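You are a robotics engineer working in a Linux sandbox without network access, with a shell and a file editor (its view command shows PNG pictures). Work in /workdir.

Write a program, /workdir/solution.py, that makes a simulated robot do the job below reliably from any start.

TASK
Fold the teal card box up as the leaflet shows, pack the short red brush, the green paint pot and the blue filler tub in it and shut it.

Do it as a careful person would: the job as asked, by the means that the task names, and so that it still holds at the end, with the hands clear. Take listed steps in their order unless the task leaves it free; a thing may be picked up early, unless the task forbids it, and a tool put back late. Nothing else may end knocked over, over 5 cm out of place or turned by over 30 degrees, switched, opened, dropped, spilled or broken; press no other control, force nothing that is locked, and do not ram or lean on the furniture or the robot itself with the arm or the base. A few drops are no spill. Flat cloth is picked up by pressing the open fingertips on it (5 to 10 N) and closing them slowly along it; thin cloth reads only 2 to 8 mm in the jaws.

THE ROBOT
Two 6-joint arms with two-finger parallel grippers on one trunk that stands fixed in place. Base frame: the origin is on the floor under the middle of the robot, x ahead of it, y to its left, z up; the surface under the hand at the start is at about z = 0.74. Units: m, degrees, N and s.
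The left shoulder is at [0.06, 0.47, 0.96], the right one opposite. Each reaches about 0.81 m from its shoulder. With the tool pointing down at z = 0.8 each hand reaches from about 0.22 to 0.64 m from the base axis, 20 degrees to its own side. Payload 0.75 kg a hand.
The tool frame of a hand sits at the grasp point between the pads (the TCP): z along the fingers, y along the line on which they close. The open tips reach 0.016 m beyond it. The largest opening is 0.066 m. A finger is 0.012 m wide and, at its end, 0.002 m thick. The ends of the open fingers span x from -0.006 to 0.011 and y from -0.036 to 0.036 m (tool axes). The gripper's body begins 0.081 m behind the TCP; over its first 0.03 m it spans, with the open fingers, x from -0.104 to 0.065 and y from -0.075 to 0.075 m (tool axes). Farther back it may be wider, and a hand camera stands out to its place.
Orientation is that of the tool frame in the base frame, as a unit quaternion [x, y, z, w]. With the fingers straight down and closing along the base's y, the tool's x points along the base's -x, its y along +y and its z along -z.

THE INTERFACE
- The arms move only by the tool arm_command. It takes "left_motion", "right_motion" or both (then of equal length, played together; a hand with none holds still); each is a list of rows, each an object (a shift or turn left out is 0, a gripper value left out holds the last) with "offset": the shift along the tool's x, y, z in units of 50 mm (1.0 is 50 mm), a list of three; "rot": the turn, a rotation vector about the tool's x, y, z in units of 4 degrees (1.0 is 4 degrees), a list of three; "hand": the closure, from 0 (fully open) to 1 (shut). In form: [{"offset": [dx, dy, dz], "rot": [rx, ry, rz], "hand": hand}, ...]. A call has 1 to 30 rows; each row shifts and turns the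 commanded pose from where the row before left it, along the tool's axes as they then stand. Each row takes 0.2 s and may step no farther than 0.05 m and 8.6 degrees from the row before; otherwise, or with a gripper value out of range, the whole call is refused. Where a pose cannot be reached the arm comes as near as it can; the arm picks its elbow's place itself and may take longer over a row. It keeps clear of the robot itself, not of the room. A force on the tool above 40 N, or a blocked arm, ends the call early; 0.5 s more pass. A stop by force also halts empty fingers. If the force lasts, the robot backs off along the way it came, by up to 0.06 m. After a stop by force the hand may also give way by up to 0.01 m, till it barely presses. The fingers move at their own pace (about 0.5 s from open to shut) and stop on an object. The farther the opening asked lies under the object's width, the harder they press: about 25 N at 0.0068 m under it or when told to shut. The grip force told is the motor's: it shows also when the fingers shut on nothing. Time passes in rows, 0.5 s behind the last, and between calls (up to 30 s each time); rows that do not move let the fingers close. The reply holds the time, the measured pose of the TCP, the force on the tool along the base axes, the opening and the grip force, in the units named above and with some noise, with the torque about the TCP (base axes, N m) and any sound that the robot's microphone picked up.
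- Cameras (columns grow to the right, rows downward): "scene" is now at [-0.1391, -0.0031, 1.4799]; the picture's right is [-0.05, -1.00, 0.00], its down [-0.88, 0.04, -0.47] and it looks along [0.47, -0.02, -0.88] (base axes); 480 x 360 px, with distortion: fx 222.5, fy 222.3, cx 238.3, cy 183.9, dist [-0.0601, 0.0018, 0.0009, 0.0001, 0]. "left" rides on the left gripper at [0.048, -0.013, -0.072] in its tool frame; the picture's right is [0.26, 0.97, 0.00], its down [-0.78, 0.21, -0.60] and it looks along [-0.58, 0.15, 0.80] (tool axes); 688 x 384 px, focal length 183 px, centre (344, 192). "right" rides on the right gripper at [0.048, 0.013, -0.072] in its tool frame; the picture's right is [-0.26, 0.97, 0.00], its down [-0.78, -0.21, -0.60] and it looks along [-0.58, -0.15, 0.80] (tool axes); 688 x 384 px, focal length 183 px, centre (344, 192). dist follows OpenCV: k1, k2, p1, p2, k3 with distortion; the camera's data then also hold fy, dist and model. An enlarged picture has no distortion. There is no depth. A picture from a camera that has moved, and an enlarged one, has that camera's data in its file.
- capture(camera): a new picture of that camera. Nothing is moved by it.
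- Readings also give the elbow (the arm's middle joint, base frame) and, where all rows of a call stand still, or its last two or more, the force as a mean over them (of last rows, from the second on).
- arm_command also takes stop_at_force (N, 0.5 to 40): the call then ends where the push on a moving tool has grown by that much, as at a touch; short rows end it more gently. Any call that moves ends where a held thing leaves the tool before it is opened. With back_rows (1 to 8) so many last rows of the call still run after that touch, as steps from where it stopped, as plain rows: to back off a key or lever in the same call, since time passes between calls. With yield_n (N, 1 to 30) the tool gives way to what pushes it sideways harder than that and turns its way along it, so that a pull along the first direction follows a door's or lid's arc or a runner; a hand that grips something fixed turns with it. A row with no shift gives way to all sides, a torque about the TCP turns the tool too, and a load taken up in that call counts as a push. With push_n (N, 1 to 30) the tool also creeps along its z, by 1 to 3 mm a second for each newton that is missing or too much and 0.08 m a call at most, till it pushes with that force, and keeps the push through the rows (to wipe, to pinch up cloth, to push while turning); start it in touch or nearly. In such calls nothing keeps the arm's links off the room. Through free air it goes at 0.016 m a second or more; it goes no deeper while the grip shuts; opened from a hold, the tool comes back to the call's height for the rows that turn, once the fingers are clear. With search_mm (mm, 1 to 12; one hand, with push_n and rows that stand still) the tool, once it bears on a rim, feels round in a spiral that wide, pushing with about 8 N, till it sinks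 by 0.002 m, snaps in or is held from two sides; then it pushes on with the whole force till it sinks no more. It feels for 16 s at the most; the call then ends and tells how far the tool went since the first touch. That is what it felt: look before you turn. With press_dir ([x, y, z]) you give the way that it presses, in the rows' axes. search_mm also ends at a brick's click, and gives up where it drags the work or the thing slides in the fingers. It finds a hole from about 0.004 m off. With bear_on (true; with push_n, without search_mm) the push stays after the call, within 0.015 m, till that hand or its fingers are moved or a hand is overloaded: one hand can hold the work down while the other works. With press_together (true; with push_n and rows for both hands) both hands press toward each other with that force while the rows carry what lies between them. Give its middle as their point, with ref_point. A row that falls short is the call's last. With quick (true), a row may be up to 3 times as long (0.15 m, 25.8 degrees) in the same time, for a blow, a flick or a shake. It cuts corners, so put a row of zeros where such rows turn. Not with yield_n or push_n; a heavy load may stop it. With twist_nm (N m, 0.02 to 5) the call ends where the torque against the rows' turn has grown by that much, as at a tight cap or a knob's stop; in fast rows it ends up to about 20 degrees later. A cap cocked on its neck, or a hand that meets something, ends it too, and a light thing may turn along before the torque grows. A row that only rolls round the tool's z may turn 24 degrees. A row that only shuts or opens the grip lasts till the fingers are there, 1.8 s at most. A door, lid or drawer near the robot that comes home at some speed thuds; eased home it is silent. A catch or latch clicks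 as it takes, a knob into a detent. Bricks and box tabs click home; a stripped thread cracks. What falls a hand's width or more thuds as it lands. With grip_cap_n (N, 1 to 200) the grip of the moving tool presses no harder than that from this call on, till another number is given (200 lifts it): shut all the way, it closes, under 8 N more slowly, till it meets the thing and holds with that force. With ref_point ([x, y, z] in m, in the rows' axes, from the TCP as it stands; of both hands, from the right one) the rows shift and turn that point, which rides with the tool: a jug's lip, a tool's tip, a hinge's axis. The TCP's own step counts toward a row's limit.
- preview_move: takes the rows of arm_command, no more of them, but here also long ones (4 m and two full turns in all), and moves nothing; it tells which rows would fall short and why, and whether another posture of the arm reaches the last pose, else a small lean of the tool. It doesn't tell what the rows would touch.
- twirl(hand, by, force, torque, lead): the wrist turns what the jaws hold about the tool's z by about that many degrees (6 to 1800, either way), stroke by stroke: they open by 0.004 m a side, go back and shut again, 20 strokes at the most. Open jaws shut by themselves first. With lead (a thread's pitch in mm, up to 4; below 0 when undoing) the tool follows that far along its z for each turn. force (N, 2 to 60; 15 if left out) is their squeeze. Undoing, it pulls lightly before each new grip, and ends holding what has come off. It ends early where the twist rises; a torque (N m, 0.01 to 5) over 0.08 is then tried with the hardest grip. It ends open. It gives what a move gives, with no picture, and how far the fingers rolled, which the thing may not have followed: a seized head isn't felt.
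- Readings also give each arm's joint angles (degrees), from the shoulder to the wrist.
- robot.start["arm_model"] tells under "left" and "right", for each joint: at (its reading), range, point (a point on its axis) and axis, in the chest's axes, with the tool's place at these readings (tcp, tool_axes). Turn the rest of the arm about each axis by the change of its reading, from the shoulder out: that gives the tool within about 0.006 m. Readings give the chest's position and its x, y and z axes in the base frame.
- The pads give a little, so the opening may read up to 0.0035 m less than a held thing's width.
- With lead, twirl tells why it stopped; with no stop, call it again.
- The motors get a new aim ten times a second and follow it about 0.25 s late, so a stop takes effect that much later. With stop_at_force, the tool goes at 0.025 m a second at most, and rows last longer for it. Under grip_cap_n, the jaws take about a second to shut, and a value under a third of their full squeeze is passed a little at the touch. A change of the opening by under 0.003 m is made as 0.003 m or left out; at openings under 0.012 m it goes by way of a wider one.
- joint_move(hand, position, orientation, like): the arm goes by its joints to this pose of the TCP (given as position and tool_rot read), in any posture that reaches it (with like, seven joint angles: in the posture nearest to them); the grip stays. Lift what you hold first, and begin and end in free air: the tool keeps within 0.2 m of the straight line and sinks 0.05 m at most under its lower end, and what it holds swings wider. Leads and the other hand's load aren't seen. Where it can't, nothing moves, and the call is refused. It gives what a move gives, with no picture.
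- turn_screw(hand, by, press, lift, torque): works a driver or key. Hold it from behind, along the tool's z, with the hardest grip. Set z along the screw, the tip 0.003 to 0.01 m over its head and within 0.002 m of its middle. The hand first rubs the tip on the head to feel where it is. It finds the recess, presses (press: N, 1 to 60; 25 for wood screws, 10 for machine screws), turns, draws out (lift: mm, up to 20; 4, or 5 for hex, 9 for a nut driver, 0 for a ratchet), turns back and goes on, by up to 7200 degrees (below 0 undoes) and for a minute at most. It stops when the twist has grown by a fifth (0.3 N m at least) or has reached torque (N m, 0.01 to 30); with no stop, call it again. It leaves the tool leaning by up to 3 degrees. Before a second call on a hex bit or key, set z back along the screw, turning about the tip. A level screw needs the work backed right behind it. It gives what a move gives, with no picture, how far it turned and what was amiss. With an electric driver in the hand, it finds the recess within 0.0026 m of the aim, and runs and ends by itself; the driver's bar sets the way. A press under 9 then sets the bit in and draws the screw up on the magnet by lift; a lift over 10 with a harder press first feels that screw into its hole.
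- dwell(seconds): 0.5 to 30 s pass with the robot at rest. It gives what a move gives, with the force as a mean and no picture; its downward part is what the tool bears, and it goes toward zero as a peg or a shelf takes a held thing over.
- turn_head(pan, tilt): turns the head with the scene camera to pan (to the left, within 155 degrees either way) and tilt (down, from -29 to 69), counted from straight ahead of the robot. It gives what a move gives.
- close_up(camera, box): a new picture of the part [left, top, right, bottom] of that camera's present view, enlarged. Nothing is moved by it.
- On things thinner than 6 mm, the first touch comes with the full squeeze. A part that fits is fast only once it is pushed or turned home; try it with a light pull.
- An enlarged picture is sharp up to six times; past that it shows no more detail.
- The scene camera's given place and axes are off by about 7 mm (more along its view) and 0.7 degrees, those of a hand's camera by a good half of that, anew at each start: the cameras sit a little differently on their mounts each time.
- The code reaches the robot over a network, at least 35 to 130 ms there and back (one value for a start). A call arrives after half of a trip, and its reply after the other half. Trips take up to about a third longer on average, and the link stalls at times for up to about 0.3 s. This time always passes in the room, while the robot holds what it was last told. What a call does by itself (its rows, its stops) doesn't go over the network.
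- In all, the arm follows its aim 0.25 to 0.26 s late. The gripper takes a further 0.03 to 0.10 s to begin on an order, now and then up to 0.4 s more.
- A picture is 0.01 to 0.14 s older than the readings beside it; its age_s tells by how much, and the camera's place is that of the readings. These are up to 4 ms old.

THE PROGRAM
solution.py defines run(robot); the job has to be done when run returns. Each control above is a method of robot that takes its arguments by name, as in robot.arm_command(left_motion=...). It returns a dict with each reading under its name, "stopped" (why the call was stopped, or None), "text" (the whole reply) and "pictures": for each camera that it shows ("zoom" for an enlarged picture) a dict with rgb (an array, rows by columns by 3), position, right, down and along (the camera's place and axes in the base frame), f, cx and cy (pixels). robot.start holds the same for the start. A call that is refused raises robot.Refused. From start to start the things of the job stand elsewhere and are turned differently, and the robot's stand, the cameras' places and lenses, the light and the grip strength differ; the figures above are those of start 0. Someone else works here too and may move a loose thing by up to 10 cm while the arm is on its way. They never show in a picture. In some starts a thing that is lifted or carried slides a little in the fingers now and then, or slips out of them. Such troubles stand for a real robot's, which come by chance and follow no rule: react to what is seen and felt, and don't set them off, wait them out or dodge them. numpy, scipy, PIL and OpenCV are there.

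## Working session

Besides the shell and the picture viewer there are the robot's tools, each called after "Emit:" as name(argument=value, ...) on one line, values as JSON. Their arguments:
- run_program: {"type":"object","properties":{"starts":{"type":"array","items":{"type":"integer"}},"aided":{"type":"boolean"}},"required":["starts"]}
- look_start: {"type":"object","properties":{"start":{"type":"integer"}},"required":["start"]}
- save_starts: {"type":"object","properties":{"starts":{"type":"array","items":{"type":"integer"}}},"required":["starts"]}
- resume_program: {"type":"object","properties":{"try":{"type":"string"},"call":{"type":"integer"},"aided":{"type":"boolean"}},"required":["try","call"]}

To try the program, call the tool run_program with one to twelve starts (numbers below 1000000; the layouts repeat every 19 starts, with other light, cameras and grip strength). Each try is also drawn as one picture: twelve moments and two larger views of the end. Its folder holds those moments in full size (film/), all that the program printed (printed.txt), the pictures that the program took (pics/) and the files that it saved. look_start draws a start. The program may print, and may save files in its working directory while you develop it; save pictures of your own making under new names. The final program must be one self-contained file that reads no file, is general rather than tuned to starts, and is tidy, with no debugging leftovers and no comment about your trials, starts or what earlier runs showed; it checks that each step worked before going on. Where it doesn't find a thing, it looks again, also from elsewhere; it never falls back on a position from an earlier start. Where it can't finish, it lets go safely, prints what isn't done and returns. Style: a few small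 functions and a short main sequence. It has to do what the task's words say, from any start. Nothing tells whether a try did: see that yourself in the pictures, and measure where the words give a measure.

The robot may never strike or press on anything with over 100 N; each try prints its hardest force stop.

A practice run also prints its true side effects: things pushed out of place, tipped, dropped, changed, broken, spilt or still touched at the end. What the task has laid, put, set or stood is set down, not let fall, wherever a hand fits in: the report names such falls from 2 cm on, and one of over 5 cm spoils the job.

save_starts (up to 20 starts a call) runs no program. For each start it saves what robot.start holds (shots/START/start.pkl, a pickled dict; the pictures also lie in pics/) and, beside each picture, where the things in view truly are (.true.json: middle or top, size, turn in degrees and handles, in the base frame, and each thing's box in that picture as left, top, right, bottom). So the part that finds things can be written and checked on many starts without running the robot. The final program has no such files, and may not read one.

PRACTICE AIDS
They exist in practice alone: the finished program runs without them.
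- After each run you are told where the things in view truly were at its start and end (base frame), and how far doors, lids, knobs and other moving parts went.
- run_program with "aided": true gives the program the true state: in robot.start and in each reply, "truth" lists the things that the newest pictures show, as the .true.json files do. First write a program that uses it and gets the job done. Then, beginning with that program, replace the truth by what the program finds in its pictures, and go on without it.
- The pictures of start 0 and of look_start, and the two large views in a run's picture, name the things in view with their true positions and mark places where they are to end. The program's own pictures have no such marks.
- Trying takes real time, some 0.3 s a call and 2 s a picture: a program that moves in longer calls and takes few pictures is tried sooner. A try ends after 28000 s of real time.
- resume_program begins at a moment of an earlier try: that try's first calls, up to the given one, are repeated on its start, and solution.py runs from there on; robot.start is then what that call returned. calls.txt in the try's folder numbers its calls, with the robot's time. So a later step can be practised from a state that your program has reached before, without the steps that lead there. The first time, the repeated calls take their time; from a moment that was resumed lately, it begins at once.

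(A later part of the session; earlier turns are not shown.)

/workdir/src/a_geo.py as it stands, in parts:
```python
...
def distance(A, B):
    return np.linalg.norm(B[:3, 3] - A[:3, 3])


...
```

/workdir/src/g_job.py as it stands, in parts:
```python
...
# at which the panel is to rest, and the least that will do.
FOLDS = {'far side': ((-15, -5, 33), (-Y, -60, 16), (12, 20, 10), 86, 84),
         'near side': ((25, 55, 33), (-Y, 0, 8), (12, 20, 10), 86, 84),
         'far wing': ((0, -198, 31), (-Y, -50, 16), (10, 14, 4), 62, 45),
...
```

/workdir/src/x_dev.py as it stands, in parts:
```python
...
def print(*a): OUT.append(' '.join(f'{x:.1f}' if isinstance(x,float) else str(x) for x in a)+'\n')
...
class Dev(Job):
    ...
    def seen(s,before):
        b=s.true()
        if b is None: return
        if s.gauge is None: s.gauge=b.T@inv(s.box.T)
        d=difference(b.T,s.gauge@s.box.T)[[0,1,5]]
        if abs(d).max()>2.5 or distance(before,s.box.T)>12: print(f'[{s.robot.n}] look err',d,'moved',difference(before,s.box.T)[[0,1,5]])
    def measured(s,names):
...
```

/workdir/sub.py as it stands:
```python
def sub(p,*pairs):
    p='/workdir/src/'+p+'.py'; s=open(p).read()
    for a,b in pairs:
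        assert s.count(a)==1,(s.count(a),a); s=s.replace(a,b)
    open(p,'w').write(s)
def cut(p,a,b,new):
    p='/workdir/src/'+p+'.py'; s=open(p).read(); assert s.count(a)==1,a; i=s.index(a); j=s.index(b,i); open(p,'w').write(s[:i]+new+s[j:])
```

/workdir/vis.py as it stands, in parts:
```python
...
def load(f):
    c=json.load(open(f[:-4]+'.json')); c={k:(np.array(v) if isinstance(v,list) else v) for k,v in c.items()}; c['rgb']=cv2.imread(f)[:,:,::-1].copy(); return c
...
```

Emit:
resume_program(try="055_start6", call=454, aided=true)

```text
start 6: the program ran to its end; ended at 1072 s after 53 calls; force stops 0; side effects: none; picture: runs/057_start6/film.png
truly, at the start (base frame, m): teal card box middle [0.381, -0.209, 0.741], turned -172.0 degrees; short red brush middle [0.418, 0.025, 0.748], turned -34.0 degrees; teal card box inside top [0.382, -0.21, 0.743], turned -172.0 degrees; green paint pot middle [0.315, 0.193, 0.757], turned 33.0 degrees; blue filler tub middle [0.469, 0.218, 0.754], turned -37.0 degrees; teal card box front wall middle [0.366, -0.1, 0.741], turned to -0.0 degrees (shut 90.0, open 0.0); teal card box wall top middle [0.363, -0.075, 0.741], turned to -0.0 degrees (shut 90.0, open 0.0); teal card box right front ear middle [0.258, -0.113, 0.741], turned to -0.0 degrees (shut 90.0, open 0.0); teal card box inner wall middle [0.359, -0.05, 0.741], turned to 0.0 degrees (shut 90.0, open 0.0); teal card box right side middle [0.273, -0.224, 0.741], turned to 0.0 degrees (shut 90.0, open 0.0); teal card box left front ear middle [0.474, -0.083, 0.741], turned to -0.0 degrees (shut 90.0, open 0.0); teal card box left side middle [0.489, -0.194, 0.741], turned to 0.0 degrees (shut 90.0, open 0.0); teal card box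 back wall middle [0.396, -0.317, 0.741], turned to -0.0 degrees (shut 90.0, open 0.0); teal card box right back ear middle [0.288, -0.331, 0.741], turned to 0.0 degrees (shut 90.0, open 0.0); teal card box left back ear middle [0.504, -0.301, 0.741], turned to 0.0 degrees (shut 90.0, open 0.0); teal card box lid middle [0.411, -0.42, 0.741], turned to 0.0 degrees (shut 90.0, open 0.0)
truly, at the end (base frame, m): teal card box middle [0.35, 0.016, 0.741], turned 172.0 degrees; teal card box inside top [0.35, 0.014, 0.743], turned 172.0 degrees; green paint pot middle [0.323, 0.038, 0.76], turned 29.0 degrees; teal card box wall top middle [0.362, 0.098, 0.787], turned to 83.4 degrees (shut 90.0, open 0.0); teal card box front wall middle [0.363, 0.101, 0.764], turned to 89.4 degrees (shut 90.0, open 0.0); teal card box inner wall middle [0.362, 0.094, 0.765], turned to 95.7 degrees (shut 90.0, open 0.0); teal card box lid flap middle [0.361, 0.091, 0.762], turned to 88.7 degrees (shut 90.0, open 0.0); teal card box back wall middle [0.338, -0.07, 0.764], turned to 90.5 degrees (shut 90.0, open 0.0); teal card box right back ear middle [0.278, -0.058, 0.764], turned to 90.0 degrees (shut 90.0, open 0.0); leaflet middle [0.676, -0.48, 0.873], turned 90.0 degrees; teal card box right side middle [0.264, 0.028, 0.764], turned to 89.3 degrees (shut 90.0, open 0.0); teal card box right lid wing middle [0.268, 0.025, 0.766], turned to 87.6 degrees (shut 90.0, open 0.0); teal card box lid middle [0.35, 0.011, 0.783], turned to 91.7 degrees (shut 90.0, open 0.0)
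truly, parts that move: teal card box front wall turns from 90 (shut) to 0 (open) degrees: -0 at the start, -0 to 89.4 on the way, 89.4 at the end; teal card box wall top turns from 90 (shut) to 0 (open) degrees: -0 at the start, -0 to 83.4 on the way, 83.4 at the end; teal card box right front ear turns from 90 (shut) to 0 (open) degrees: -0 at the start, -0 to 89.6 on the way, 89.6 at the end; teal card box inner wall turns from 90 (shut) to 0 (open) degrees: 0 at the start, 0 to 96.1 on the way, 95.7 at the end; teal card box right side turns from 90 (shut) to 0 (open) degrees: 0 at the start, 0 to 89.3 on the way, 89.3 at the end; teal card box left front ear turns from 90 (shut) to 0 (open) degrees: -0 at the start, -0 to -0 on the way, -0 at the end; teal card box left side turns from 90 (shut) to 0 (open) degrees: 0 at the start, 0 to 89.3 on the way, 89.3 at the end; teal card box back wall turns from 90 (shut) to 0 (open) degrees: -0 at the start, -0 to 90.6 on the way, 90.5 at the end
```

```bash
cd /workdir; cat runs/057*/out.txt | cut -c1-200
```

```text
DIVERGED left
== 15 packing the green pot t 0
[455] look err [3.8 3.4 0.2] moved [-0.   0.1 -0. ]
hand sees green pot [ 0.1 -2.1  0. ] yaw 0.0 nod 0.0
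[463] . grip box [339.3  10.3  -0.2] [-0.1  0.   0.3]  | gap 40.2 err [-1.5 -0.2 -0.7] F [-3.  3.  9.]
[465] look err [3.5 3.1 0.5] moved [ 0.1 -0.1  0.1]
[467] . down box [339.4  10.3  -0.2] [-0.1  0.   0.4]  | gap 40.2 err [-1.3 -0.3  1.4] F [-1.  2.  6.]
[470] look err [3.5 3.2 0.5] moved [-0.1  0.  -0. ]
== 16 shutting the lid t 973.8
[474] look err [3.5 3.3 0.4] moved [ 0.1  0.2 -0.1]
[475] . gripped box [341.1  10.8  -0.2] [-0.1 -0.  -0. ] fS=89 | gap 1.8 err [-4.   0.1 -1.5] F [-3.  4.  5.]
[477] look err [ 4.5  2.2 -0.4] moved [ 5.9 -1.2 -0.4]
[480] . swung box [334.8 -15.9  -0.3] [ -0.1  -0.1 -13.4] B=91 L=35 FL=81 fW=61 nW=60 | gap 66.0 err [-1.3  1.5  1.3] F [-0. -0. -1.]
[486] . lid (1, 38, 18, 1, 11) box [339.4  -6.   -0.1] [ -0.    0.1 -13.9] B=90 L=35 FL=81 fW=115 nW=114 | gap 66.0 err [-2.3  1.2  1.3] F [-13.  -4.   2.]
span 150.2
[487] look err [3.9 1.5 0.5] moved [ 9.7  9.6 -0.2]
[488] . lid (4, 64, 36, 2, 0) box [345.3   4.4  -0.2] [ -0.1   0.  -11.8] B=90 L=63 FL=81 fW=87 nW=87 | gap 66.0 err [ 0.5 -2.1 -2.9] F [-0.  2. -2.]
[493] . lid (3, 73, 36, 3) box [348.9  12.9  -0.2] [-0.1  0.  -9.7] B=91 L=72 FL=81 fW=87 nW=87 | gap 66.0 err [ 2.3 -1.8 -1.6] F [-2. -3.  1.]
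[495] . prongs box [348.8  13.   -0.3] [-0.1 -0.  -9.7] B=90 L=73 FL=102 fW=87 nW=87 | gap 49.8 err [-0.4 -1.3  2. ] F [-0. -1. -2.]
[497] . lid (4, 80, 36, 4) box [350.   14.3  -0.2] [ 0.  -0.1 -8.6] B=90 L=81 FL=114 fW=87 nW=87 | gap 66.0 err [ 2.4 -4.  -2.3] F [ 0.  2. -3.]
[499] . lid (4, 90, 36, 4) box [350.4  15.1  -0.3] [-0.1 -0.1 -8.3] B=91 L=91 FL=90 fW=88 nW=88 | gap 66.0 err [ 2.6 -3.4 -1.2] F [ 0.  2. -4.]
[501] . lid (4, 82, 42, 0) box [350.4  15.4  -0.3] [-0.1 -0.1 -8.3] B=90 L=92 FL=89 fW=88 nW=88 | gap 66.0 err [-0.6 -0.2 -0.3] F [ 0.  0. -1.]
[506] look err [-4.9  4.3 -0.1] moved [-4.2  5.4  1.1]
[506] measured L=89(92) B=90(90) at [356.2  22.4] -7.9
ALL DONE box [350.3  15.4  -0.3] [-0.1  0.1 -8.3] F=89 T=83 I=96 B=90 L=92 FL=89 fS=89? fF=90? fB=90 fW=88? nS=89 nF=90? nB=90 nW=88
end t 1072.0 calls 507
```

View /workdir/runs/057_start6/film.png

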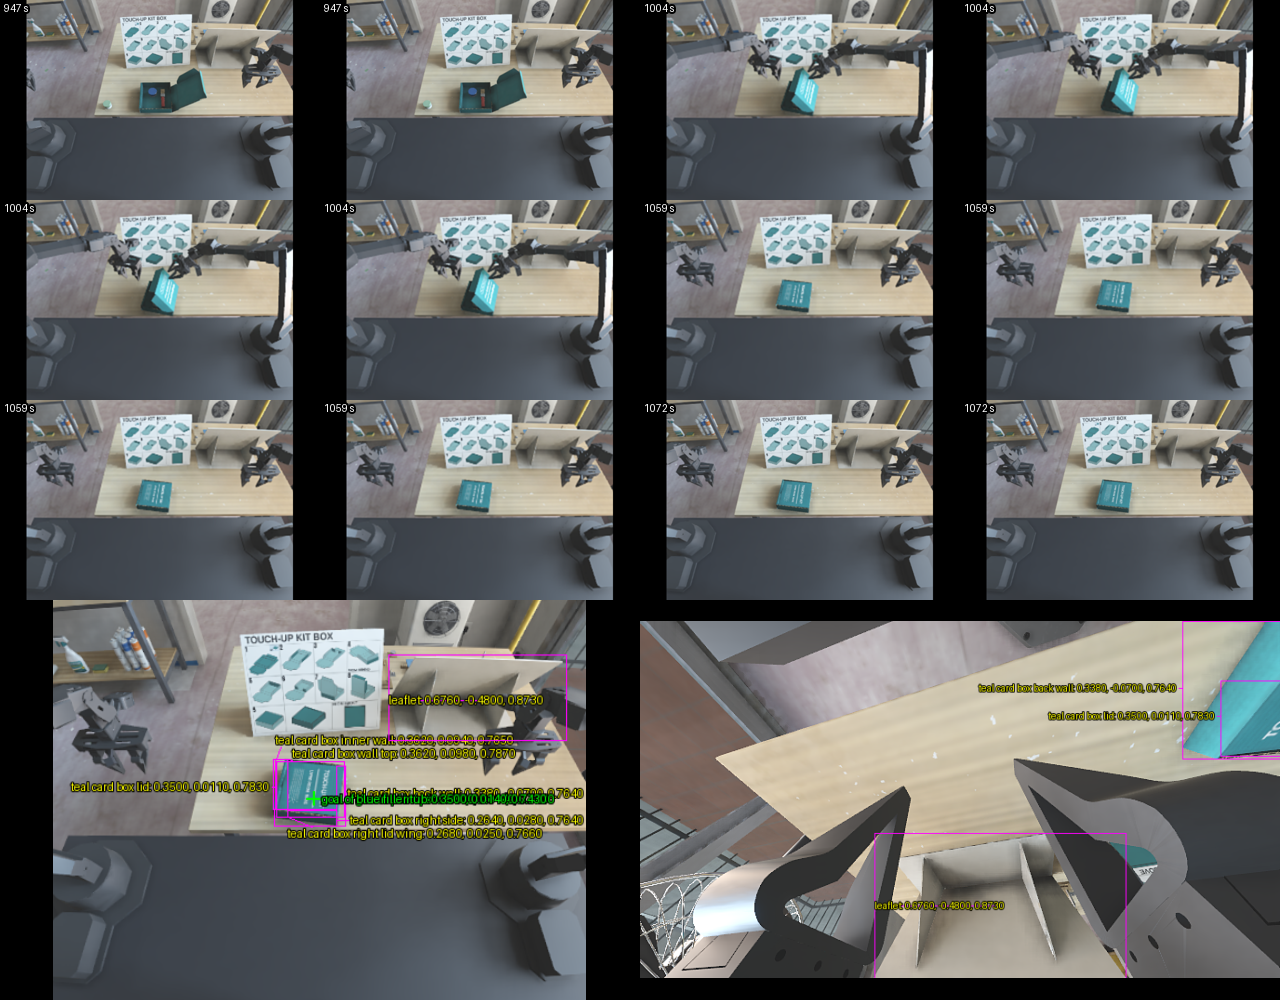

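```bash
cd /workdir && cp -r src old/src_057 && python3 - <<'E'
from sub import *
sub('x_dev',("if abs(d).max()>2.5 or distance(before,s.box.T)>12","if abs(d).max()>5.5 or distance(before,s.box.T)>15"),("TRIES=2","TRIES=3"))
sub('g_job',("(-Y, -60, 16), (12, 20, 10), 86, 84)","(-Y, -60, 16), (12, 20, 10), 88, 82)"),("(-Y, 0, 8), (12, 20, 10), 86, 84)","(-Y, 0, 8), (12, 20, 10), 88, 82)"))
E
./mk 99; cat > sm <<'E'
#!/bin/bash
# sm RUN : short summary of every start of a run
for d in runs/${1}_*; do echo "#### $d"; grep -v "^TEXT\|view\|error\|mount\|\] \. \|^hand sees.*\[.*\] yaw\|^span\|^correction" $d/out.txt | cut -c1-150 | awk '/^== /{printf "\n%s(%s) ",$2,$NF; next} /measured/{sub(/ at .*/,""); sub(/.*measured /,""); printf "%s; ",$0; next} {printf "\n    %s\n",$0}' | grep -v '^$' | tr '\n' ' ' | sed -E 's/ {4,}/\n    /g'; echo; done
E
chmod +x sm; ./sm 054
```

```text
#### runs/054_start6
7(0)
    [203] look err [ 4.1  0.4 -0.8] moved [ 0.4  0.1 -0.1]
    [205] look err [ 4.  -0.  -0.8] moved [-0.1 -0.4 -0. ] one;
    [218] look err [-2.   3.   0.6] moved [-5.7  3.8  1.4] F=90(89);  8(461.7)
    [221] look err [-1.8  3.2  0.6] moved [ 0.2  0.2 -0. ]
    [223] look err [ 2.8  2.4 -0.5] moved [ 4.7 -0.8 -1.1]
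    [228] look err [ 1.5  3.3 -0.5] moved [ 0.1 -2.9  0.4]
    [247] look err [ 1.1  3.4 -0.3] moved [-0.6  3.3  0. ] fB=89(90) nB=85(87);  9(534.2)
    [250] look err [ 1.1  3.4 -0.3] moved [-0.  -0.1 -0. ]
    [257] look err [ 0.7  3.8 -0. ] moved [2.1 3.  0.3]
    [259] look err [0.6 3.8 0. ] moved [0. 0. 0.]
    STOPPED 266 stopped in row 6 (left hand): the force on the tool passed its limit at 40 N (the readings are from after the stop); the commanded pose is
    folding the far wing up: a move fell short: stopped in row 6 (left hand): the force on the tool passed its limit at 40 N (the readings are from after
    [271] look err [0.9 3.8 0.1] moved [ 4.6 -0.6 -0.3] fW=0(2);
    [273] look err [0.6 3.8 0.1] moved [-0.2  0.   0. ]
    [275] look err [0.6 3.8 0.1] moved [ 0.1  0.  -0. ]
    [283] look err [1.6 3.8 0.2] moved [ 1.4 -0.4  0. ]
    [296] look err [0.9 3.9 0. ] moved [-0.7  3.8  0.4] fW=60(62);  10(634.0)
    [299] look err [ 0.8  4.  -0.1] moved [-0.   0.  -0.1]
    [301] look err [ 1.   3.8 -0.2] moved [ 0.1 -0.1 -0. ]
    [306] look err [ 1.4  4.  -0.4] moved [ 1.3  3.5 -0.3]
    [308] look err [ 1.4  3.9 -0.4] moved [ 0.  -0.1 -0. ]
    [316] look err [ 2.1  3.8 -1. ] moved [-0.6 -0.2  0.1]
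    [320] look err [ 2.5  4.2 -0.7] moved [-0.3  0.5  0.8]
    [329] look err [ 1.   3.9 -0.2] moved [-1.9  0.5  0.5] nW=-5(3);
    [331] look err [ 1.   3.6 -0.1] moved [-0.1 -0.2  0.1]
    [333] look err [1.2 3.8 0. ] moved [0.2 0.1 0.1]
    [341] look err [ 2.5  3.9 -0.5] moved [ 0.2 -0.4  0.4]
    [345] look err [ 2.2  4.1 -0.7] moved [-2.7  1.9  1.1]
    [354] look err [ 1.   3.5 -0.2] moved [-2.3 -0.3  0.5] nW=135(60);  11(760.7)
    [357] look err [1.  3.1 0.1] moved [-0.1 -0.1  0. ]
    [359] look err [1.1 3.4 0.1] moved [0.1 0.3 0. ]
    [367] look err [0.9 3.8 0.3] moved [ 1.3 -1.5  0.1]
    [373] look err [0.9 4.  0.3] moved [-0.   0.5  0. ]
    [384] look err [1.  3.3 0.2] moved [-0.5  3.  -0.2] FL=77(81);
    end t 828.0 calls 385 
```

Emit:
run_program(starts=[17,3,1,9], aided=true)

```text
start 17: the program ran to its end; ended at 623 s after 305 calls; force stops 0; side effects: none; picture: runs/058_start17/film.png
truly, at the start (base frame, m): teal card box middle [0.345, -0.006, 0.741], turned 164.0 degrees; short red brush middle [0.398, 0.197, 0.749], turned -150.0 degrees; teal card box inside top [0.345, -0.008, 0.743], turned 164.0 degrees; green paint pot middle [0.378, 0.315, 0.757], turned 104.0 degrees; blue filler tub middle [0.299, 0.372, 0.754], turned -104.0 degrees; leaflet middle [0.592, 0.241, 0.873], turned -86.0 degrees; teal card box inner wall middle [0.389, 0.149, 0.741], turned to -0.0 degrees (shut 90.0, open 0.0); teal card box wall top middle [0.382, 0.124, 0.741], turned to -0.0 degrees (shut 90.0, open 0.0); teal card box right front ear middle [0.27, 0.131, 0.741], turned to 0.0 degrees (shut 90.0, open 0.0); teal card box right side middle [0.24, 0.023, 0.741], turned to 0.0 degrees (shut 90.0, open 0.0);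 teal card box front wall middle [0.375, 0.099, 0.741], turned to -0.0 degrees (shut 90.0, open 0.0); teal card box right back ear middle [0.211, -0.081, 0.741], turned to 0.0 degrees (shut 90.0, open 0.0); teal card box back wall middle [0.316, -0.111, 0.741], turned to -0.0 degrees (shut 90.0, open 0.0); teal card box left side middle [0.451, -0.036, 0.741], turned to 0.0 degrees (shut 90.0, open 0.0); teal card box left back ear middle [0.421, -0.14, 0.741], turned to 0.0 degrees (shut 90.0, open 0.0); teal card box right lid wing middle [0.192, -0.188, 0.741], turned to 0.0 degrees (shut 90.0, open 0.0)
truly, at the end (base frame, m): teal card box middle [0.338, 0.084, 0.741], turned 179.0 degrees; short red brush middle [0.36, 0.254, 0.748], turned -180.0 degrees; teal card box inside top [0.338, 0.083, 0.743], turned 179.0 degrees; green paint pot middle [0.378, 0.315, 0.757], turned 104.0 degrees; blue filler tub middle [0.299, 0.372, 0.754], turned -104.0 degrees; teal card box lid flap middle [0.335, -0.228, 0.742], turned to 0.3 degrees (shut 90.0, open 0.0); teal card box wall top middle [0.339, 0.168, 0.787], turned to 81.2 degrees (shut 90.0, open 0.0); teal card box front wall middle [0.339, 0.171, 0.764], turned to 89.4 degrees (shut 90.0, open 0.0); teal card box right front ear middle [0.281, 0.168, 0.764], turned to 89.6 degrees (shut 90.0, open 0.0); teal card box inner wall middle [0.339, 0.164, 0.765], turned to 97.8 degrees (shut 90.0, open 0.0); leaflet middle [0.584, -0.332, 0.873], turned 89.0 degrees; teal card box left front ear middle [0.397, 0.167, 0.764], turned to 89.6 degrees (shut 90.0, open 0.0); leaflet middle [0.594, 0.242, 0.873], turned -86.0 degrees; teal card box lid middle [0.336, -0.129, 0.741], turned to 0.0 degrees (shut 90.0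, open 0.0); teal card box right lid wing middle [0.236, -0.131, 0.742], turned to 0.4 degrees (shut 90.0, open 0.0); teal card box left lid wing middle [0.425, -0.133, 0.757], turned to 63.8 degrees (shut 90.0, open 0.0)
truly, parts that move: teal card box inner wall turns from 90 (shut) to 0 (open) degrees: -0 at the start, -0 to 109 on the way, 97.8 at the end; teal card box wall top turns from 90 (shut) to 0 (open) degrees: -0 at the start, -0 to 98.4 on the way, 81.2 at the end; teal card box right front ear turns from 90 (shut) to 0 (open) degrees: 0 at the start, -54.7 to 152.3 on the way, 89.6 at the end; teal card box right side turns from 90 (shut) to 0 (open) degrees: 0 at the start, 0 to 153.4 on the way, 90.2 at the end; teal card box front wall turns from 90 (shut) to 0 (open) degrees: -0 at the start, -0 to 90.6 on the way, 89.4 at the end; teal card box right back ear turns from 90 (shut) to 0 (open) degrees: 0 at the start, -54.7 to 152.3 on the way, 90.1 at the end; teal card box back wall turns from 90 (shut) to 0 (open) degrees: -0 at the start, -0.6 to 0.3 on the way, -0 at the end; teal card box left side turns from 90 (shut) to 0 (open) degrees: 0 at the start, 0 to 153.4 on the way, 90.2 at the end

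start 3: the program ran to its end; ended at 648 s after 303 calls; force stops 0; side effects: none; picture: runs/058_start3/film.png
truly, at the start (base frame, m): teal card box middle [0.482, -0.206, 0.741], turned 152.0 degrees; short red brush middle [0.455, 0.165, 0.748], turned 23.0 degrees; teal card box inside top [0.481, -0.207, 0.743], turned 152.0 degrees; green paint pot middle [0.558, 0.084, 0.757], turned 127.0 degrees; blue filler tub middle [0.55, 0.297, 0.754], turned -21.0 degrees; teal card box right side middle [0.385, -0.155, 0.741], turned to 0.0 degrees (shut 90.0, open 0.0); teal card box right front ear middle [0.437, -0.056, 0.741], turned to -0.0 degrees (shut 90.0, open 0.0); teal card box right back ear middle [0.335, -0.252, 0.741], turned to 0.0 degrees (shut 90.0, open 0.0); teal card box front wall middle [0.533, -0.109, 0.741], turned to -0.0 degrees (shut 90.0, open 0.0); teal card box back wall middle [0.431, -0.303, 0.741], turned to -0.0 degrees (shut 90.0, open 0.0); teal card box wall top middle [0.545, -0.086, 0.741], turned to -0.0 degrees (shut 90.0, open 0.0); teal card box inner wall middle [0.556, -0.064, 0.741], turned to 0.0 degrees (shut 90.0, open 0.0); teal card box left side middle [0.578, -0.257, 0.741], turned to 0.0 degrees (shut 90.0, open 0.0); teal card box right lid wing middle [0.293, -0.351, 0.741], turned to 0.0 degrees (shut 90.0, open 0.0); teal card box left front ear middle [0.63, -0.158, 0.741], turned to -0.0 degrees (shut 90.0, open 0.0); teal card box lid middle [0.383, -0.395, 0.741], turned to 0.0 degrees (shut 90.0, open 0.0)
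truly, at the end (base frame, m): teal card box middle [0.386, 0.081, 0.742], turned 180.0 degrees; short red brush middle [0.344, 0.265, 0.748], turned 3.0 degrees; teal card box inside top [0.386, 0.079, 0.743], turned 180.0 degrees; green paint pot middle [0.346, 0.336, 0.757], turned 125.0 degrees; blue filler tub middle [0.55, 0.297, 0.754], turned -21.0 degrees; teal card box lid flap middle [0.384, -0.232, 0.742], turned to 0.5 degrees (shut 90.0, open 0.0); teal card box wall top middle [0.387, 0.164, 0.787], turned to 80.3 degrees (shut 90.0, open 0.0); teal card box right front ear middle [0.328, 0.164, 0.765], turned to 89.6 degrees (shut 90.0, open 0.0); teal card box front wall middle [0.387, 0.167, 0.764], turned to 89.4 degrees (shut 90.0, open 0.0); teal card box inner wall middle [0.387, 0.16, 0.765], turned to 98.7 degrees (shut 90.0, open 0.0); teal card box left front ear middle [0.445, 0.163, 0.764], turned to 89.6 degrees (shut 90.0, open 0.0); teal card box right lid wing middle [0.285, -0.135, 0.742], turned to 0.6 degrees (shut 90.0, open 0.0); teal card box lid middle [0.384, -0.133, 0.741], turned to 0.0 degrees (shut 90.0, open 0.0); teal card box right side middle [0.299, 0.081, 0.764], turned to 88.7 degrees (shut 90.0, open 0.0); teal card box left lid wing middle [0.474, -0.136, 0.757], turned to 63.1 degrees (shut 90.0, open 0.0); teal card box left side middle [0.473, 0.08, 0.764], turned to 90.1 degrees (shut 90.0, open 0.0)
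truly, parts that move: teal card box right side turns from 90 (shut) to 0 (open) degrees: 0 at the start, 0 to 145.9 on the way, 88.7 at the end; teal card box right front ear turns from 90 (shut) to 0 (open) degrees: -0 at the start, -27.5 to 146.3 on the way, 89.6 at the end; teal card box right back ear turns from 90 (shut) to 0 (open) degrees: 0 at the start, -27.5 to 151.2 on the way, 89.3 at the end; teal card box front wall turns from 90 (shut) to 0 (open) degrees: -0 at the start, -0 to 90.7 on the way, 89.4 at the end; teal card box back wall turns from 90 (shut) to 0 (open) degrees: -0 at the start, -0.3 to 0.4 on the way, -0 at the end; teal card box wall top turns from 90 (shut) to 0 (open) degrees: -0 at the start, -0 to 98.5 on the way, 80.3 at the end; teal card box inner wall turns from 90 (shut) to 0 (open) degrees: 0 at the start, 0 to 108 on the way, 98.7 at the end; teal card box left side turns from 90 (shut) to 0 (open) degrees: 0 at the start, 0 to 153.1 on the way, 90.1 at the end

start 1: the program ran to its end; ended at 676 s after 323 calls; force stops 0; side effects: none; picture: runs/058_start1/film.png
truly, at the start (base frame, m): teal card box middle [0.436, -0.287, 0.741], turned 176.0 degrees; short red brush middle [0.428, 0.09, 0.748], turned -137.0 degrees; teal card box inside top [0.436, -0.289, 0.743], turned 176.0 degrees; green paint pot middle [0.549, -0.044, 0.757], turned 83.0 degrees; blue filler tub middle [0.458, -0.015, 0.754], turned -176.0 degrees; teal card box back wall middle [0.428, -0.396, 0.741], turned to -0.0 degrees (shut 90.0, open 0.0); teal card box right side middle [0.327, -0.28, 0.741], turned to 0.0 degrees (shut 90.0, open 0.0); teal card box right back ear middle [0.32, -0.388, 0.741],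 turned to 0.0 degrees (shut 90.0, open 0.0); teal card box left side middle [0.545, -0.294, 0.741], turned to 0.0 degrees (shut 90.0, open 0.0); teal card box left back ear middle [0.537, -0.403, 0.741], turned to 0.0 degrees (shut 90.0, open 0.0); teal card box front wall middle [0.443, -0.178, 0.741], turned to -0.0 degrees (shut 90.0, open 0.0); teal card box lid middle [0.421, -0.5, 0.741], turned to 0.0 degrees (shut 90.0, open 0.0); teal card box right front ear middle [0.335, -0.168, 0.741], turned to -0.0 degrees (shut 90.0, open 0.0); teal card box wall top middle [0.445, -0.152, 0.741], turned to -0.0 degrees (shut 90.0, open 0.0); teal card box inner wall middle [0.447, -0.127, 0.741], turned to 0.0 degrees (shut 90.0, open 0.0); teal card box right lid wing middle [0.322, -0.496, 0.741], turned to 0.0 degrees (shut 90.0, open 0.0)
truly, at the end (base frame, m): teal card box middle [0.338, 0.088, 0.742], turned 178.0 degrees; short red brush middle [0.348, 0.254, 0.748], turned 178.0 degrees; teal card box inside top [0.338, 0.087, 0.743], turned 178.0 degrees; green paint pot middle [0.432, 0.25, 0.757], turned 144.0 degrees; blue filler tub middle [0.492, 0.248, 0.754], turned -135.0 degrees; teal card box lid flap middle [0.327, -0.224, 0.742], turned to 0.5 degrees (shut 90.0, open 0.0); teal card box wall top middle [0.341, 0.172, 0.787], turned to 81.6 degrees (shut 90.0, open 0.0); teal card box right front ear middle [0.282, 0.174, 0.765], turned to 89.6 degrees (shut 90.0, open 0.0); teal card box front wall middle [0.341, 0.175, 0.764], turned to 89.4 degrees (shut 90.0, open 0.0); teal card box inner wall middle [0.341, 0.168, 0.765], turned to 97.4 degrees (shut 90.0, open 0.0); teal card box left front ear middle [0.399, 0.17, 0.764], turned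 to 89.6 degrees (shut 90.0, open 0.0); teal card box lid middle [0.33, -0.125, 0.741], turned to 0.0 degrees (shut 90.0, open 0.0); teal card box left lid wing middle [0.419, -0.131, 0.757], turned to 64.3 degrees (shut 90.0, open 0.0); teal card box right lid wing middle [0.231, -0.124, 0.742], turned to 0.8 degrees (shut 90.0, open 0.0); teal card box right side middle [0.251, 0.092, 0.764], turned to 88.7 degrees (shut 90.0, open 0.0); teal card box left side middle [0.424, 0.085, 0.764], turned to 90.4 degrees (shut 90.0, open 0.0)
truly, parts that move: teal card box back wall turns from 90 (shut) to 0 (open) degrees: -0 at the start, -0.6 to 0.3 on the way, -0 at the end; teal card box right side turns from 90 (shut) to 0 (open) degrees: 0 at the start, 0 to 147 on the way, 88.7 at the end; teal card box right back ear turns from 90 (shut) to 0 (open) degrees: 0 at the start, -29.7 to 151.6 on the way, 89.6 at the end; teal card box left side turns from 90 (shut) to 0 (open) degrees: 0 at the start, 0 to 154.3 on the way, 90.4 at the end; teal card box left back ear turns from 90 (shut) to 0 (open) degrees: 0 at the start, -57.2 to 151.5 on the way, 89.4 at the end; teal card box front wall turns from 90 (shut) to 0 (open) degrees: -0 at the start, -0.1 to 90.4 on the way, 89.4 at the end; teal card box lid turns from 90 (shut) to 0 (open) degrees: 0 at the start, -0.2 to 0.1 on the way, 0 at the end; teal card box right front ear turns from 90 (shut) to 0 (open) degrees: -0 at the start, -29.7 to 148.6 on the way, 89.6 at the end

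start 9: the program ran to its end; ended at 769 s after 372 calls; force stops 1, the hardest at 40 N; side effects: none; picture: runs/058_start9/film.png
truly, at the start (base frame, m): teal card box middle [0.323, -0.25, 0.741], turned 159.0 degrees; short red brush middle [0.339, 0.183, 0.748], turned -23.0 degrees; teal card box inside top [0.323, -0.251, 0.743], turned 159.0 degrees; green paint pot middle [0.348, 0.07, 0.757], turned -71.0 degrees; blue filler tub middle [0.343, -0.007, 0.754], turned -70.0 degrees; teal card box left side middle [0.425, -0.289, 0.741], turned to 0.0 degrees (shut 90.0, open 0.0); teal card box left front ear middle [0.465, -0.184, 0.741], turned to -0.0 degrees (shut 90.0, open 0.0); teal card box front wall middle [0.362, -0.147, 0.741], turned to -0.0 degrees (shut 90.0, open 0.0); teal card box wall top middle [0.372, -0.123, 0.741], turned to -0.0 degrees (shut 90.0, open 0.0); teal card box left back ear middle [0.386, -0.39, 0.741], turned to 0.0 degrees (shut 90.0, open 0.0); teal card box inner wall middle [0.381, -0.1, 0.741], turned to 0.0 degrees (shut 90.0, open 0.0); teal card box back wall middle [0.284, -0.352, 0.741], turned to -0.0 degrees (shut 90.0, open 0.0); leaflet middle [0.592, -0.037, 0.873], turned -91.0 degrees; teal card box right front ear middle [0.261, -0.106, 0.741], turned to -0.0 degrees (shut 90.0, open 0.0); teal card box right side middle [0.221, -0.21, 0.741], turned to 0.0 degrees (shut 90.0, open 0.0); teal card box left lid wing middle [0.339, -0.487, 0.741], turned to 0.0 degrees (shut 90.0, open 0.0)
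truly, at the end (base frame, m): teal card box middle [0.339, 0.077, 0.741], turned 180.0 degrees; short red brush middle [0.369, 0.26, 0.748], turned 0.0 degrees; teal card box inside top [0.339, 0.075, 0.743], turned 180.0 degrees; green paint pot middle [0.277, 0.247, 0.757], turned -91.0 degrees; blue filler tub middle [0.461, 0.265, 0.754], turned -70.0 degrees; teal card box lid flap middle [0.338, -0.236, 0.742], turned to 0.3 degrees (shut 90.0, open 0.0); teal card box wall top middle [0.339, 0.16, 0.787], turned to 81.3 degrees (shut 90.0, open 0.0); teal card box front wall middle [0.339, 0.164, 0.764], turned to 89.4 degrees (shut 90.0, open 0.0); teal card box right front ear middle [0.281, 0.16, 0.764], turned to 89.6 degrees (shut 90.0, open 0.0); teal card box inner wall middle [0.339, 0.157, 0.765], turned to 97.6 degrees (shut 90.0, open 0.0); teal card box left front ear middle [0.397, 0.16, 0.764], turned to 89.6 degrees (shut 90.0, open 0.0); leaflet middle [0.589, -0.53, 0.873], turned 87.0 degrees; teal card box lid middle [0.338, -0.136, 0.741], turned to 0.0 degrees (shut 90.0, open 0.0); teal card box right lid wing middle [0.239, -0.139, 0.742], turned to 0.6 degrees (shut 90.0, open 0.0); teal card box left lid wing middle [0.428, -0.14, 0.757], turned to 61.1 degrees (shut 90.0, open 0.0); teal card box right side middle [0.252, 0.077, 0.764], turned to 89.5 degrees (shut 90.0, open 0.0)
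truly, parts that move: teal card box left side turns from 90 (shut) to 0 (open) degrees: 0 at the start, 0 to 150 on the way, 89.7 at the end; teal card box left front ear turns from 90 (shut) to 0 (open) degrees: -0 at the start, -41.9 to 146.4 on the way, 89.6 at the end; teal card box front wall turns from 90 (shut) to 0 (open) degrees: -0 at the start, -0 to 90.4 on the way, 89.4 at the end; teal card box wall top turns from 90 (shut) to 0 (open) degrees: -0 at the start, -0 to 98.4 on the way, 81.3 at the end; teal card box left back ear turns from 90 (shut) to 0 (open) degrees: 0 at the start, -41.9 to 152.2 on the way, 89.7 at the end; teal card box inner wall turns from 90 (shut) to 0 (open) degrees: 0 at the start, 0 to 109.8 on the way, 97.6 at the end; teal card box back wall turns from 90 (shut) to 0 (open) degrees: -0 at the start, -0.6 to 0.2 on the way, -0 at the end; teal card box right front ear turns from 90 (shut) to 0 (open) degrees: -0 at the start, -41.3 to 150.7 on the way, 89.6 at the end
```

```bash
cd /workdir; ./sm 058
```

```text
#### runs/058_start1
1(6.7)  2(32.3)
    == 2 putting the green pot aside t 32.3
    == 2 putting the red brush aside t 54.0
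    == 2 putting the blue tub aside t 71.9 3(164.6) fS=92(91) fF=-30(-27) fB=-29(-27);  4(224.0) nS=86(87) nF=-14(-14) nB=-14(-14);  5(300.4) fF=84(87) nF=84(88);  6(372.7) F=45(48);  7(416.3) one; one; F=87(90);  8(465.8) fB=92(90) nB=91(90);  9(537.1) fW=13(61); fW=14(64); fW=9(64);
    Traceback (most recent call last):
    File "solution.py", line 1494, in run
    try: work(d); print('ALL DONE',d.state())
    ~~~~^^^
    File "solution.py", line 1384, in work
    job.fold(name)
    ~~~~~~~~^^^^^^
    File "solution.py", line 1293, in fold
    self.ensure(f'folding the {name} up', act, lambda: self.inspect(*family(name)) >= least)
    ~~~~~~~~~~~^^^^^^^^^^^^^^^^^^^^^^^^^^^^^^^^^^^^^^^^^^^^^^^^^^^^^^^^^^^^^^^^^^^^^^^^^^^^^
    File "solution.py", line 1461, in ensure
    try: Job.ensure(s,what,act,done,min(tries,TRIES))
    ~~~~~~~~~~^^^^^^^^^^^^^^^^^^^^^^^^^^^^^^^^^^
    File "solution.py", line 722, in ensure
    raise Trouble(what)
    <run_path>.Trouble: folding the far wing up
    end t 675.8 calls 323 
#### runs/058_start17
1(6.8)  2(32.6)
    == 2 putting the red brush aside t 32.6 3(121.2) fS=92(90) fF=-27(-25) fB=-30(-25);  4(181.7) nS=91(91) nF=-27(-28) nB=-27(-28);  5(259.4) fF=84(87) nF=86(89);  6(331.6) F=49(47);  7(374.2) one; F=87(90);  8(416.7) fB=91(89) nB=91(90);  9(487.7) fW=15(62); fW=10(64); fW=12(64);
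    Traceback (most recent call last):
    File "solution.py", line 1494, in run
    try: work(d); print('ALL DONE',d.state())
    ~~~~^^^
    File "solution.py", line 1384, in work
    job.fold(name)
    ~~~~~~~~^^^^^^
    File "solution.py", line 1293, in fold
    self.ensure(f'folding the {name} up', act, lambda: self.inspect(*family(name)) >= least)
    ~~~~~~~~~~~^^^^^^^^^^^^^^^^^^^^^^^^^^^^^^^^^^^^^^^^^^^^^^^^^^^^^^^^^^^^^^^^^^^^^^^^^^^^^
    File "solution.py", line 1461, in ensure
    try: Job.ensure(s,what,act,done,min(tries,TRIES))
    ~~~~~~~~~~^^^^^^^^^^^^^^^^^^^^^^^^^^^^^^^^^^
    File "solution.py", line 722, in ensure
    raise Trouble(what)
    <run_path>.Trouble: folding the far wing up
    end t 623.3 calls 305 
#### runs/058_start3
1(5.8)  2(32.3)
    [26] find err blue tub [1.7 5.1]
    == 2 putting the red brush aside t 32.3
    hand sees red brush None yaw 21.8 nod 11.9
    [37] find err blue tub [1.9 5.2]
    == 2 putting the green pot aside t 49.9
    [46] find err blue tub [1.8 5.1]
    [46] find err green pot [0.3 6.7]
    [57] look err [-0.6 -0.   0.1] moved [ 37.8  -5.4 -10.7] 3(148.4)
    [93] find err blue tub [1.7 5. ]
    [93] find err green pot [0.3 6.6] fS=90(90) fF=-27(-25) fB=-28(-25);  4(207.9)
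    [119] find err blue tub [1.6 5.1]
    [119] find err green pot [0.3 6.6] nS=86(87) nF=-12(-13) nB=-12(-12);  5(266.9)
    [144] find err blue tub [1.7 5.1]
    [144] find err green pot [0.3 6.5] fF=86(88) nF=83(86);  6(341.5)
    [172] find err green pot [-0.1  6.1] F=47(48);  7(386.4)
    [193] find err blue tub [1.6 5. ] F=87(90);  8(431.5)
    [209] find err blue tub [1.6 5. ]
    [209] find err green pot [0.  6.2] fB=92(90) nB=91(90);  9(505.0)
    [238] find err blue tub [1.7 5. ]
    [238] find err green pot [-0.4  5.7] fW=22(62);
    [270] find err blue tub [1.7 5. ] fW=18(63);
    [288] find err blue tub [1.6 5. ] fW=21(63);
    Traceback (most recent call last):
    File "solution.py", line 1494, in run
    try: work(d); print('ALL DONE',d.state())
    ~~~~^^^
    File "solution.py", line 1384, in work
    job.fold(name)
    ~~~~~~~~^^^^^^
    File "solution.py", line 1293, in fold
    self.ensure(f'folding the {name} up', act, lambda: self.inspect(*family(name)) >= least)
    ~~~~~~~~~~~^^^^^^^^^^^^^^^^^^^^^^^^^^^^^^^^^^^^^^^^^^^^^^^^^^^^^^^^^^^^^^^^^^^^^^^^^^^^^
    File "solution.py", line 1461, in ensure
    try: Job.ensure(s,what,act,done,min(tries,TRIES))
    ~~~~~~~~~~^^^^^^^^^^^^^^^^^^^^^^^^^^^^^^^^^^
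    File "solution.py", line 722, in ensure
    raise Trouble(what)
    <run_path>.Trouble: folding the far wing up
    end t 648.3 calls 303 
#### runs/058_start9
1(6.1)  2(33.2)
    == 2 putting the red brush aside t 33.2
    == 2 putting the green pot aside t 48.8
    [44] find err red brush [-50.1   2.8]
    [44] find err green pot [0.9 5.5]
    == 2 putting the blue tub aside t 65.7
    [53] find err red brush [-50.1   2.8]
    [53] find err blue tub [3.3 6.1]
    [53] find err green pot [0.8 5.4]
    [59] look err [0.6 0.9 0. ] moved [-22.5  -5.2   8.4] 3(161.9)
    [101] find err red brush [-50.1   2.8]
    [101] find err blue tub [3.5 6.1]
    [101] find err green pot [0.8 5.4] fS=90(89) fF=-23(-20) fB=-23(-20);  4(234.6)
    [133] find err red brush [-50.1   2.8]
    [133] find err blue tub [3.4 6.1]
    [133] find err green pot [0.8 5.4]
    [139] look err [ 0.7  0.5 -0.2] moved [-17.2  -7.5  -3.5]
    STOPPED 171 stopped in row 11 (left hand): the force on the tool passed its limit at 40 N (the readings are from after the stop); the commanded pose i
    folding the near side up: a move fell short: stopped in row 11 (left hand): the force on the tool passed its limit at 40 N (the readings are from afte nS=6(11) nF=0(0) nB=6(0);
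    [177] find err red brush [-50.2   2.8]
    [177] find err blue tub [3.3 6. ]
    [177] find err green pot [0.7 5.4] nS=88(89) nF=-20(-20) nB=-19(-20);  5(366.1)
    [196] find err red brush [-50.2   2.8]
    [196] find err blue tub [3.4 6.1]
    [196] find err green pot [0.8 5.4] fF=85(86) nF=85(89);  6(439.5)
    [224] find err red brush [-50.1   2.8]
    [224] find err blue tub [3.2 5.9]
    [224] find err green pot [0.7 5.4] F=46(47);  7(483.9)
    [245] find err blue tub [3.  5.3] one; F=86(90);  8(528.2)
    [263] find err red brush [-50.2   2.8]
    [263] find err blue tub [3.2 5.9]
    [263] find err green pot [0.6 5.3] fB=92(90) nB=92(89);  9(600.6)
    [292] find err red brush [-50.1   2.8]
    [292] find err blue tub [3.2 5.9]
    [292] find err green pot [0.8 5.3] fW=0(1);
    [324] find err blue tub [3.2 5.9] fW=13(61);
    [349] find err blue tub [2.9 5.5] fW=14(61);
    Traceback (most recent call last):
    File "solution.py", line 1494, in run
    try: work(d); print('ALL DONE',d.state())
    ~~~~^^^
    File "solution.py", line 1384, in work
    job.fold(name)
    ~~~~~~~~^^^^^^
    File "solution.py", line 1293, in fold
    self.ensure(f'folding the {name} up', act, lambda: self.inspect(*family(name)) >= least)
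    ~~~~~~~~~~~^^^^^^^^^^^^^^^^^^^^^^^^^^^^^^^^^^^^^^^^^^^^^^^^^^^^^^^^^^^^^^^^^^^^^^^^^^^^^
    File "solution.py", line 1461, in ensure
    try: Job.ensure(s,what,act,done,min(tries,TRIES))
    ~~~~~~~~~~^^^^^^^^^^^^^^^^^^^^^^^^^^^^^^^^^^
    File "solution.py", line 722, in ensure
    raise Trouble(what)
    <run_path>.Trouble: folding the far wing up
    end t 769.0 calls 372 
```

```bash
cd /workdir && grep -v "find err\|view\|mount\|error" runs/058_start9/out.txt | sed -n '/== 4/,/== 5/p;/== 9/,/fW=13/p' | sed -E 's/\[ ?-?0\.[0-9 ]+-?0\.[0-9 ]+ /[/' | cut -c1-170; python3 - <<'E'
import pickle,numpy as np
st,log=pickle.load(open('runs/058_start9/log.pkl','rb'))
for n,f,k,d in log:
    if f=='arm_command' and 140<=n<=171: print(n,d['left_contact_force'],d['right_contact_force'],list(d['pictures']))
E
```

```text
== 4 folding the near side up t 234.6
[137] . pinned box [333.  -77.6   0.1] [-8. ]  | gap 49.6 err [0.2 0.3 2. ] F [-4.  6. -7.]
[139] look err [-0.2] moved [-17.2  -7.5  -3.5]
[139] . hauled box [384.8 -83.4   0.1] [-8.4]  | gap 50.3 err [-2.6 -0.7  1.9] F [  3.  -3. -14.]
[141] . hauled box [394.5 -78.6   0.1] [-8.1]  | gap 50.0 err [-4.6 -0.1  2.1] F [-11.  13.   5.]
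[143] . hauled box [395.1 -77.4   0.1] [-8.2]  | gap 50.0 err [-4.   2.2  2.1] F [-10.  12.   6.]
[149] . pinned box [394.  -77.9   0. ] [-7.9]  | gap 57.5 err [1.  0.8 1.9] F [ -3.   3. -20.]
[152] . touch box [394.  -77.8   0.1] [-7.9] nS=0 | gap 64.6 err [1.5 0.9 0.8] F [ 15.   4. -13.]
[153] . up 16 [43.  10.5] box [395.2 -78.2   0.1] [-7.4] nS=13 | gap 64.3 err [ 1.  -0.3 -3. ] F [14.  1. -6.]
[154] . held 122 [-13.2  23.7] box [395.4 -78.1  -0. ] [-7.2] nS=0 | gap 61.9 err [ 52.6 -18.4   3.6] F [-2. -1.  5.]
[156] . off box [395.3 -78.1   0. ] [-7.2] nS=0 | gap 61.9 err [ 0.8 -1.8 -0.7] F [-1. -1.  2.]
[158] . touch box [395.4 -78.1   0. ] [-7.1] nS=0 | gap 64.9 err [2.1 1.3 1.2] F [ 17.   4. -15.]
[159] . up 17 [42.6 11.5] box [396.3 -78.    0. ] [-6.7] nS=14 | gap 64.6 err [ 1.5  0.9 -1.8] F [16.  0. -8.]
[160] . held 129 [-17.1  23. ] box [397.1 -77.9   0. ] [-6.1] nS=1 | gap 61.9 err [ 56.9 -19.9   3.9] F [-1. -2.  6.]
[162] . off box [397.  -77.9   0.1] [-6.1] nS=1 | gap 61.9 err [ 1.  -0.8 -0.7] F [-1. -0.  1.]
[164] . touch box [397.3 -77.8   0.1] [-5.9] nS=0 | gap 66.0 err [2.6 0.7 1.2] F [ 20.   5. -15.]
[165] . up 16 [41.9 10.7] box [399.2 -77.7   0.1] [ 0. -0. -5.] nS=14 | gap 65.3 err [ 2.6 -0.4 -2.5] F [17.  1. -8.]
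[166] . held 22 [39.6 14.7] box [400.4 -77.4   0.1] [-4.3] nS=19 | gap 65.3 err [ 1.9 -2.  -5.6] F [ 17.   3. -13.]
[168] . off box [400.3 -77.5  -0. ] [-4.2] nS=4 | gap 62.6 err [ 1.  -0.3 -2.2] F [-2. -3.  4.]
[170] . under box [400.3 -77.5  -0. ] [-4.2] nS=4 | gap 60.9 err [-0.4  1.2  0.5] F [ 12.   6. -14.]
STOPPED 171 stopped in row 11 (left hand): the force on the tool passed its limit at 40 N (the readings are from after the stop); the commanded pose is now the measured o
TEXT 171 stopped in row 11 (left hand): the force on the tool passed its limit at 40 N (the readings are from after the stop); the commanded pose is now the measured one
folding the near side up: a move fell short: stopped in row 11 (left hand): the force on the tool passed its limit at 40 N (the readings are from after the stop); the com
[176] measured nS=6(11) nF=0(0) nB=6(0) at [396.  -71.1] -4.5
[181] . pinned box [402.2 -77.2  -0. ] [-4.2]  | gap 57.8 err [ 0.8 -1.1  2. ] F [  3.  -4. -26.]
[184] . under box [402.2 -77.3   0. ] [-4.2] nS=10 | gap 60.5 err [-2.2 -0.2  0.5] F [11.  4. -9.]
[186] . top 136/143 box [402.5 -77.2   0. ] [-4.1] nS=139 | gap 24.1 err [-0.4  1.7  3.7] F [  6.   2. -10.]
[187] . top 140 box [402.6 -77.2  -0.1] [-4.1] nS=143 | gap 23.8 err [-0.4  2.3  5.1] F [  7.   4. -16.]
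[188] . top 143 box [402.6 -77.2  -0.1] [-4.1] nS=146 | gap 23.8 err [-0.6  2.6  5.1] F [  7.   4. -14.]
[194] measured nS=88(89) nF=-20(-20) nB=-19(-20) at [394.8 -71.3] -4.2
== 5 folding the front ears in t 366.1
== 9 folding the far wing up t 600.6
[296] . gripped box [372.9   1.9   0.1] [0. ] F=90 | gap 8.2 err [-1.3 -1.1 -1. ] F [-1.  2.  4.]
[303] . pinned box [337.8  76.1   0.3] [0.1]  | gap 58.1 err [-2.7 -3.1  1.3] F [  1.  -0. -24.]
[306] . touch box [337.8  76.1   0.3] [0.1] fW=0 | gap 63.9 err [-2.2 -0.7  1. ] F [-22.  -3.   2.]
[307] . up 16 [33.9  8.3] box [338.6  76.5  -0.1] [-0.2] fW=11 | gap 64.3 err [-2.2 -1.2 -2.6] F [-24.  -4.   5.]
[308] . held 24 [29.6 11.5] box [341.4  76.1  -0.1] [-1.6] fW=15 | gap 64.6 err [-4.1 -4.  -4.9] F [-21.  -1.  -1.]
[310] . off box [342.1  76.1   0.2] [-1.9] fW=0 | gap 61.5 err [-0.8 -0.6  0.1] F [1. 1. 1.]
[312] . under box [342.   76.1   0.3] [-1.9] fW=1 | gap 60.9 err [ 1.7 -0.6  1.1] F [-12.  -2.   2.]
[314] . top 125/104 box [343.   75.9   0.3] [-2.4] fW=1 | gap 25.5 err [-12.4   2.6  -4. ] F [-4. -3.  2.]
[315] . top 118 box [343.   75.9   0.3] [-2.4] fW=1 | gap 25.5 err [-11.5   5.3  -3.3] F [-2. -1.  1.]
[316] . top 111 box [343.   75.9   0.3] [-2.4] fW=1 | gap 25.5 err [-12.5   5.8  -1.6] F [ 0.  0. -1.]
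[317] . top 103 box [343.   75.9   0.3] [-2.4] fW=1 | gap 25.5 err [-11.9   6.6  -0.4] F [ 2.  2. -3.]
[323] measured fW=0(1) at [335.3  82.5] -2.4
[328] . pinned box [342.8  76.1   0.2] [-2.4]  | gap 58.5 err [-2.2 -3.3  1.3] F [ -2.   5. -22.]
[331] . touch box [343.2  76.3   0.2] [-2.5] fW=1 | gap 64.3 err [-2.6 -0.5  1.2] F [-19.  -1.  -3.]
[332] . up 19 [32.7  9.9] box [344.3  76.3  -0.1] [-3.1] fW=14 | gap 64.3 err [-3.3 -1.4 -0.8] F [-21.  -2.   1.]
[333] . held 25 [31.  12.8] box [345.1  75.9   0.2] [-3.5] fW=19 | gap 64.3 err [-3.5 -2.6 -1.9] F [-22.  -2.   0.]
[335] . off box [345.3  75.9   0.2] [-3.5] fW=4 | gap 61.9 err [ 0.3 -2.4 -0.5] F [-2. -1.  2.]
[337] . under box [345.3  75.9   0.3] [-3.5] fW=4 | gap 60.5 err [ 1.9 -0.1  1. ] F [-14.  -4.   2.]
[339] . top 87/104 box [346.   75.9   0.2] [-4. ] fW=86 | gap 24.8 err [ 4.1 -2.   0.9] F [-11.  -3.   1.]
[340] . top 111 box [346.   75.9   0.3] [-4. ] fW=113 | gap 24.8 err [ 0.6 -1.9 -1. ] F [-8. -2.  1.]
[341] . top 110 box [346.   75.9   0.3] [-4. ] fW=112 | gap 24.5 err [-1.9 -1.6 -1.5] F [-7. -1.  2.]
[342] . top 107 box [346.   75.9  -0.1] [ 0. -0. -4.] fW=109 | gap 24.1 err [-3.2 -1.5 -1.7] F [-6. -1.  2.]
[348] measured fW=13(61) at [338.4  82.5] -4.1
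140 [7.1, -10.6, 8.3] [3.2, 0.3, -0.3] []
142 [6.1, -8.4, 6.1] [2.4, 0.1, -0.8] []
144 [7.6, -12.0, -4.8] [2.5, 0.3, -0.8] []
145 [6.9, -3.0, 0.0] [2.4, 0.4, -0.6] []
147 [-9.2, 10.8, 3.1] [2.1, 0.4, -0.7] []
149 [-5.5, 5.7, 29.3] [2.3, 0.5, -0.2] []
150 [-5.4, 5.1, 29.3] [0.7, 1.4, 3.4] []
151 [-5.3, 5.8, 28.8] [0.6, 0.5, 3.1] []
152 [10.9, -3.4, 28.9] [-17.4, 1.7, 10.2] []
153 [15.9, -5.9, 29.3] [-17.6, 3.1, -8.8] []
154 [12.9, -3.7, 28.3] [1.0, 0.8, -5.5] []
155 [2.0, -1.2, 28.2] [5.4, 8.4, -5.1] []
157 [-0.3, -1.1, 28.3] [0.1, 1.5, 3.5] []
158 [6.4, 2.3, 28.4] [-21.9, -1.7, 7.5] []
159 [8.7, 2.1, 29.5] [-17.7, 5.1, -8.9] []
160 [9.8, 0.2, 28.5] [0.8, 1.5, -5.3] []
161 [1.1, -1.9, 25.8] [6.3, 7.7, -5.1] []
163 [1.6, -2.1, 25.6] [1.1, 3.1, 3.0] []
164 [9.8, 0.2, 30.1] [-25.4, -4.1, 9.8] []
165 [17.0, -3.2, 30.9] [-21.4, 3.3, -7.5] []
166 [11.8, -2.0, 26.9] [-21.3, 2.0, -6.1] []
167 [2.9, -2.9, 26.6] [4.9, 7.6, -5.4] []
169 [3.3, -2.3, 28.2] [0.2, 2.0, 3.8] []
170 [10.7, -5.6, 28.0] [-14.5, -5.4, 10.6] []
171 [1.4, -0.4, 1.1] [-3.6, -3.9, 1.7] []
```

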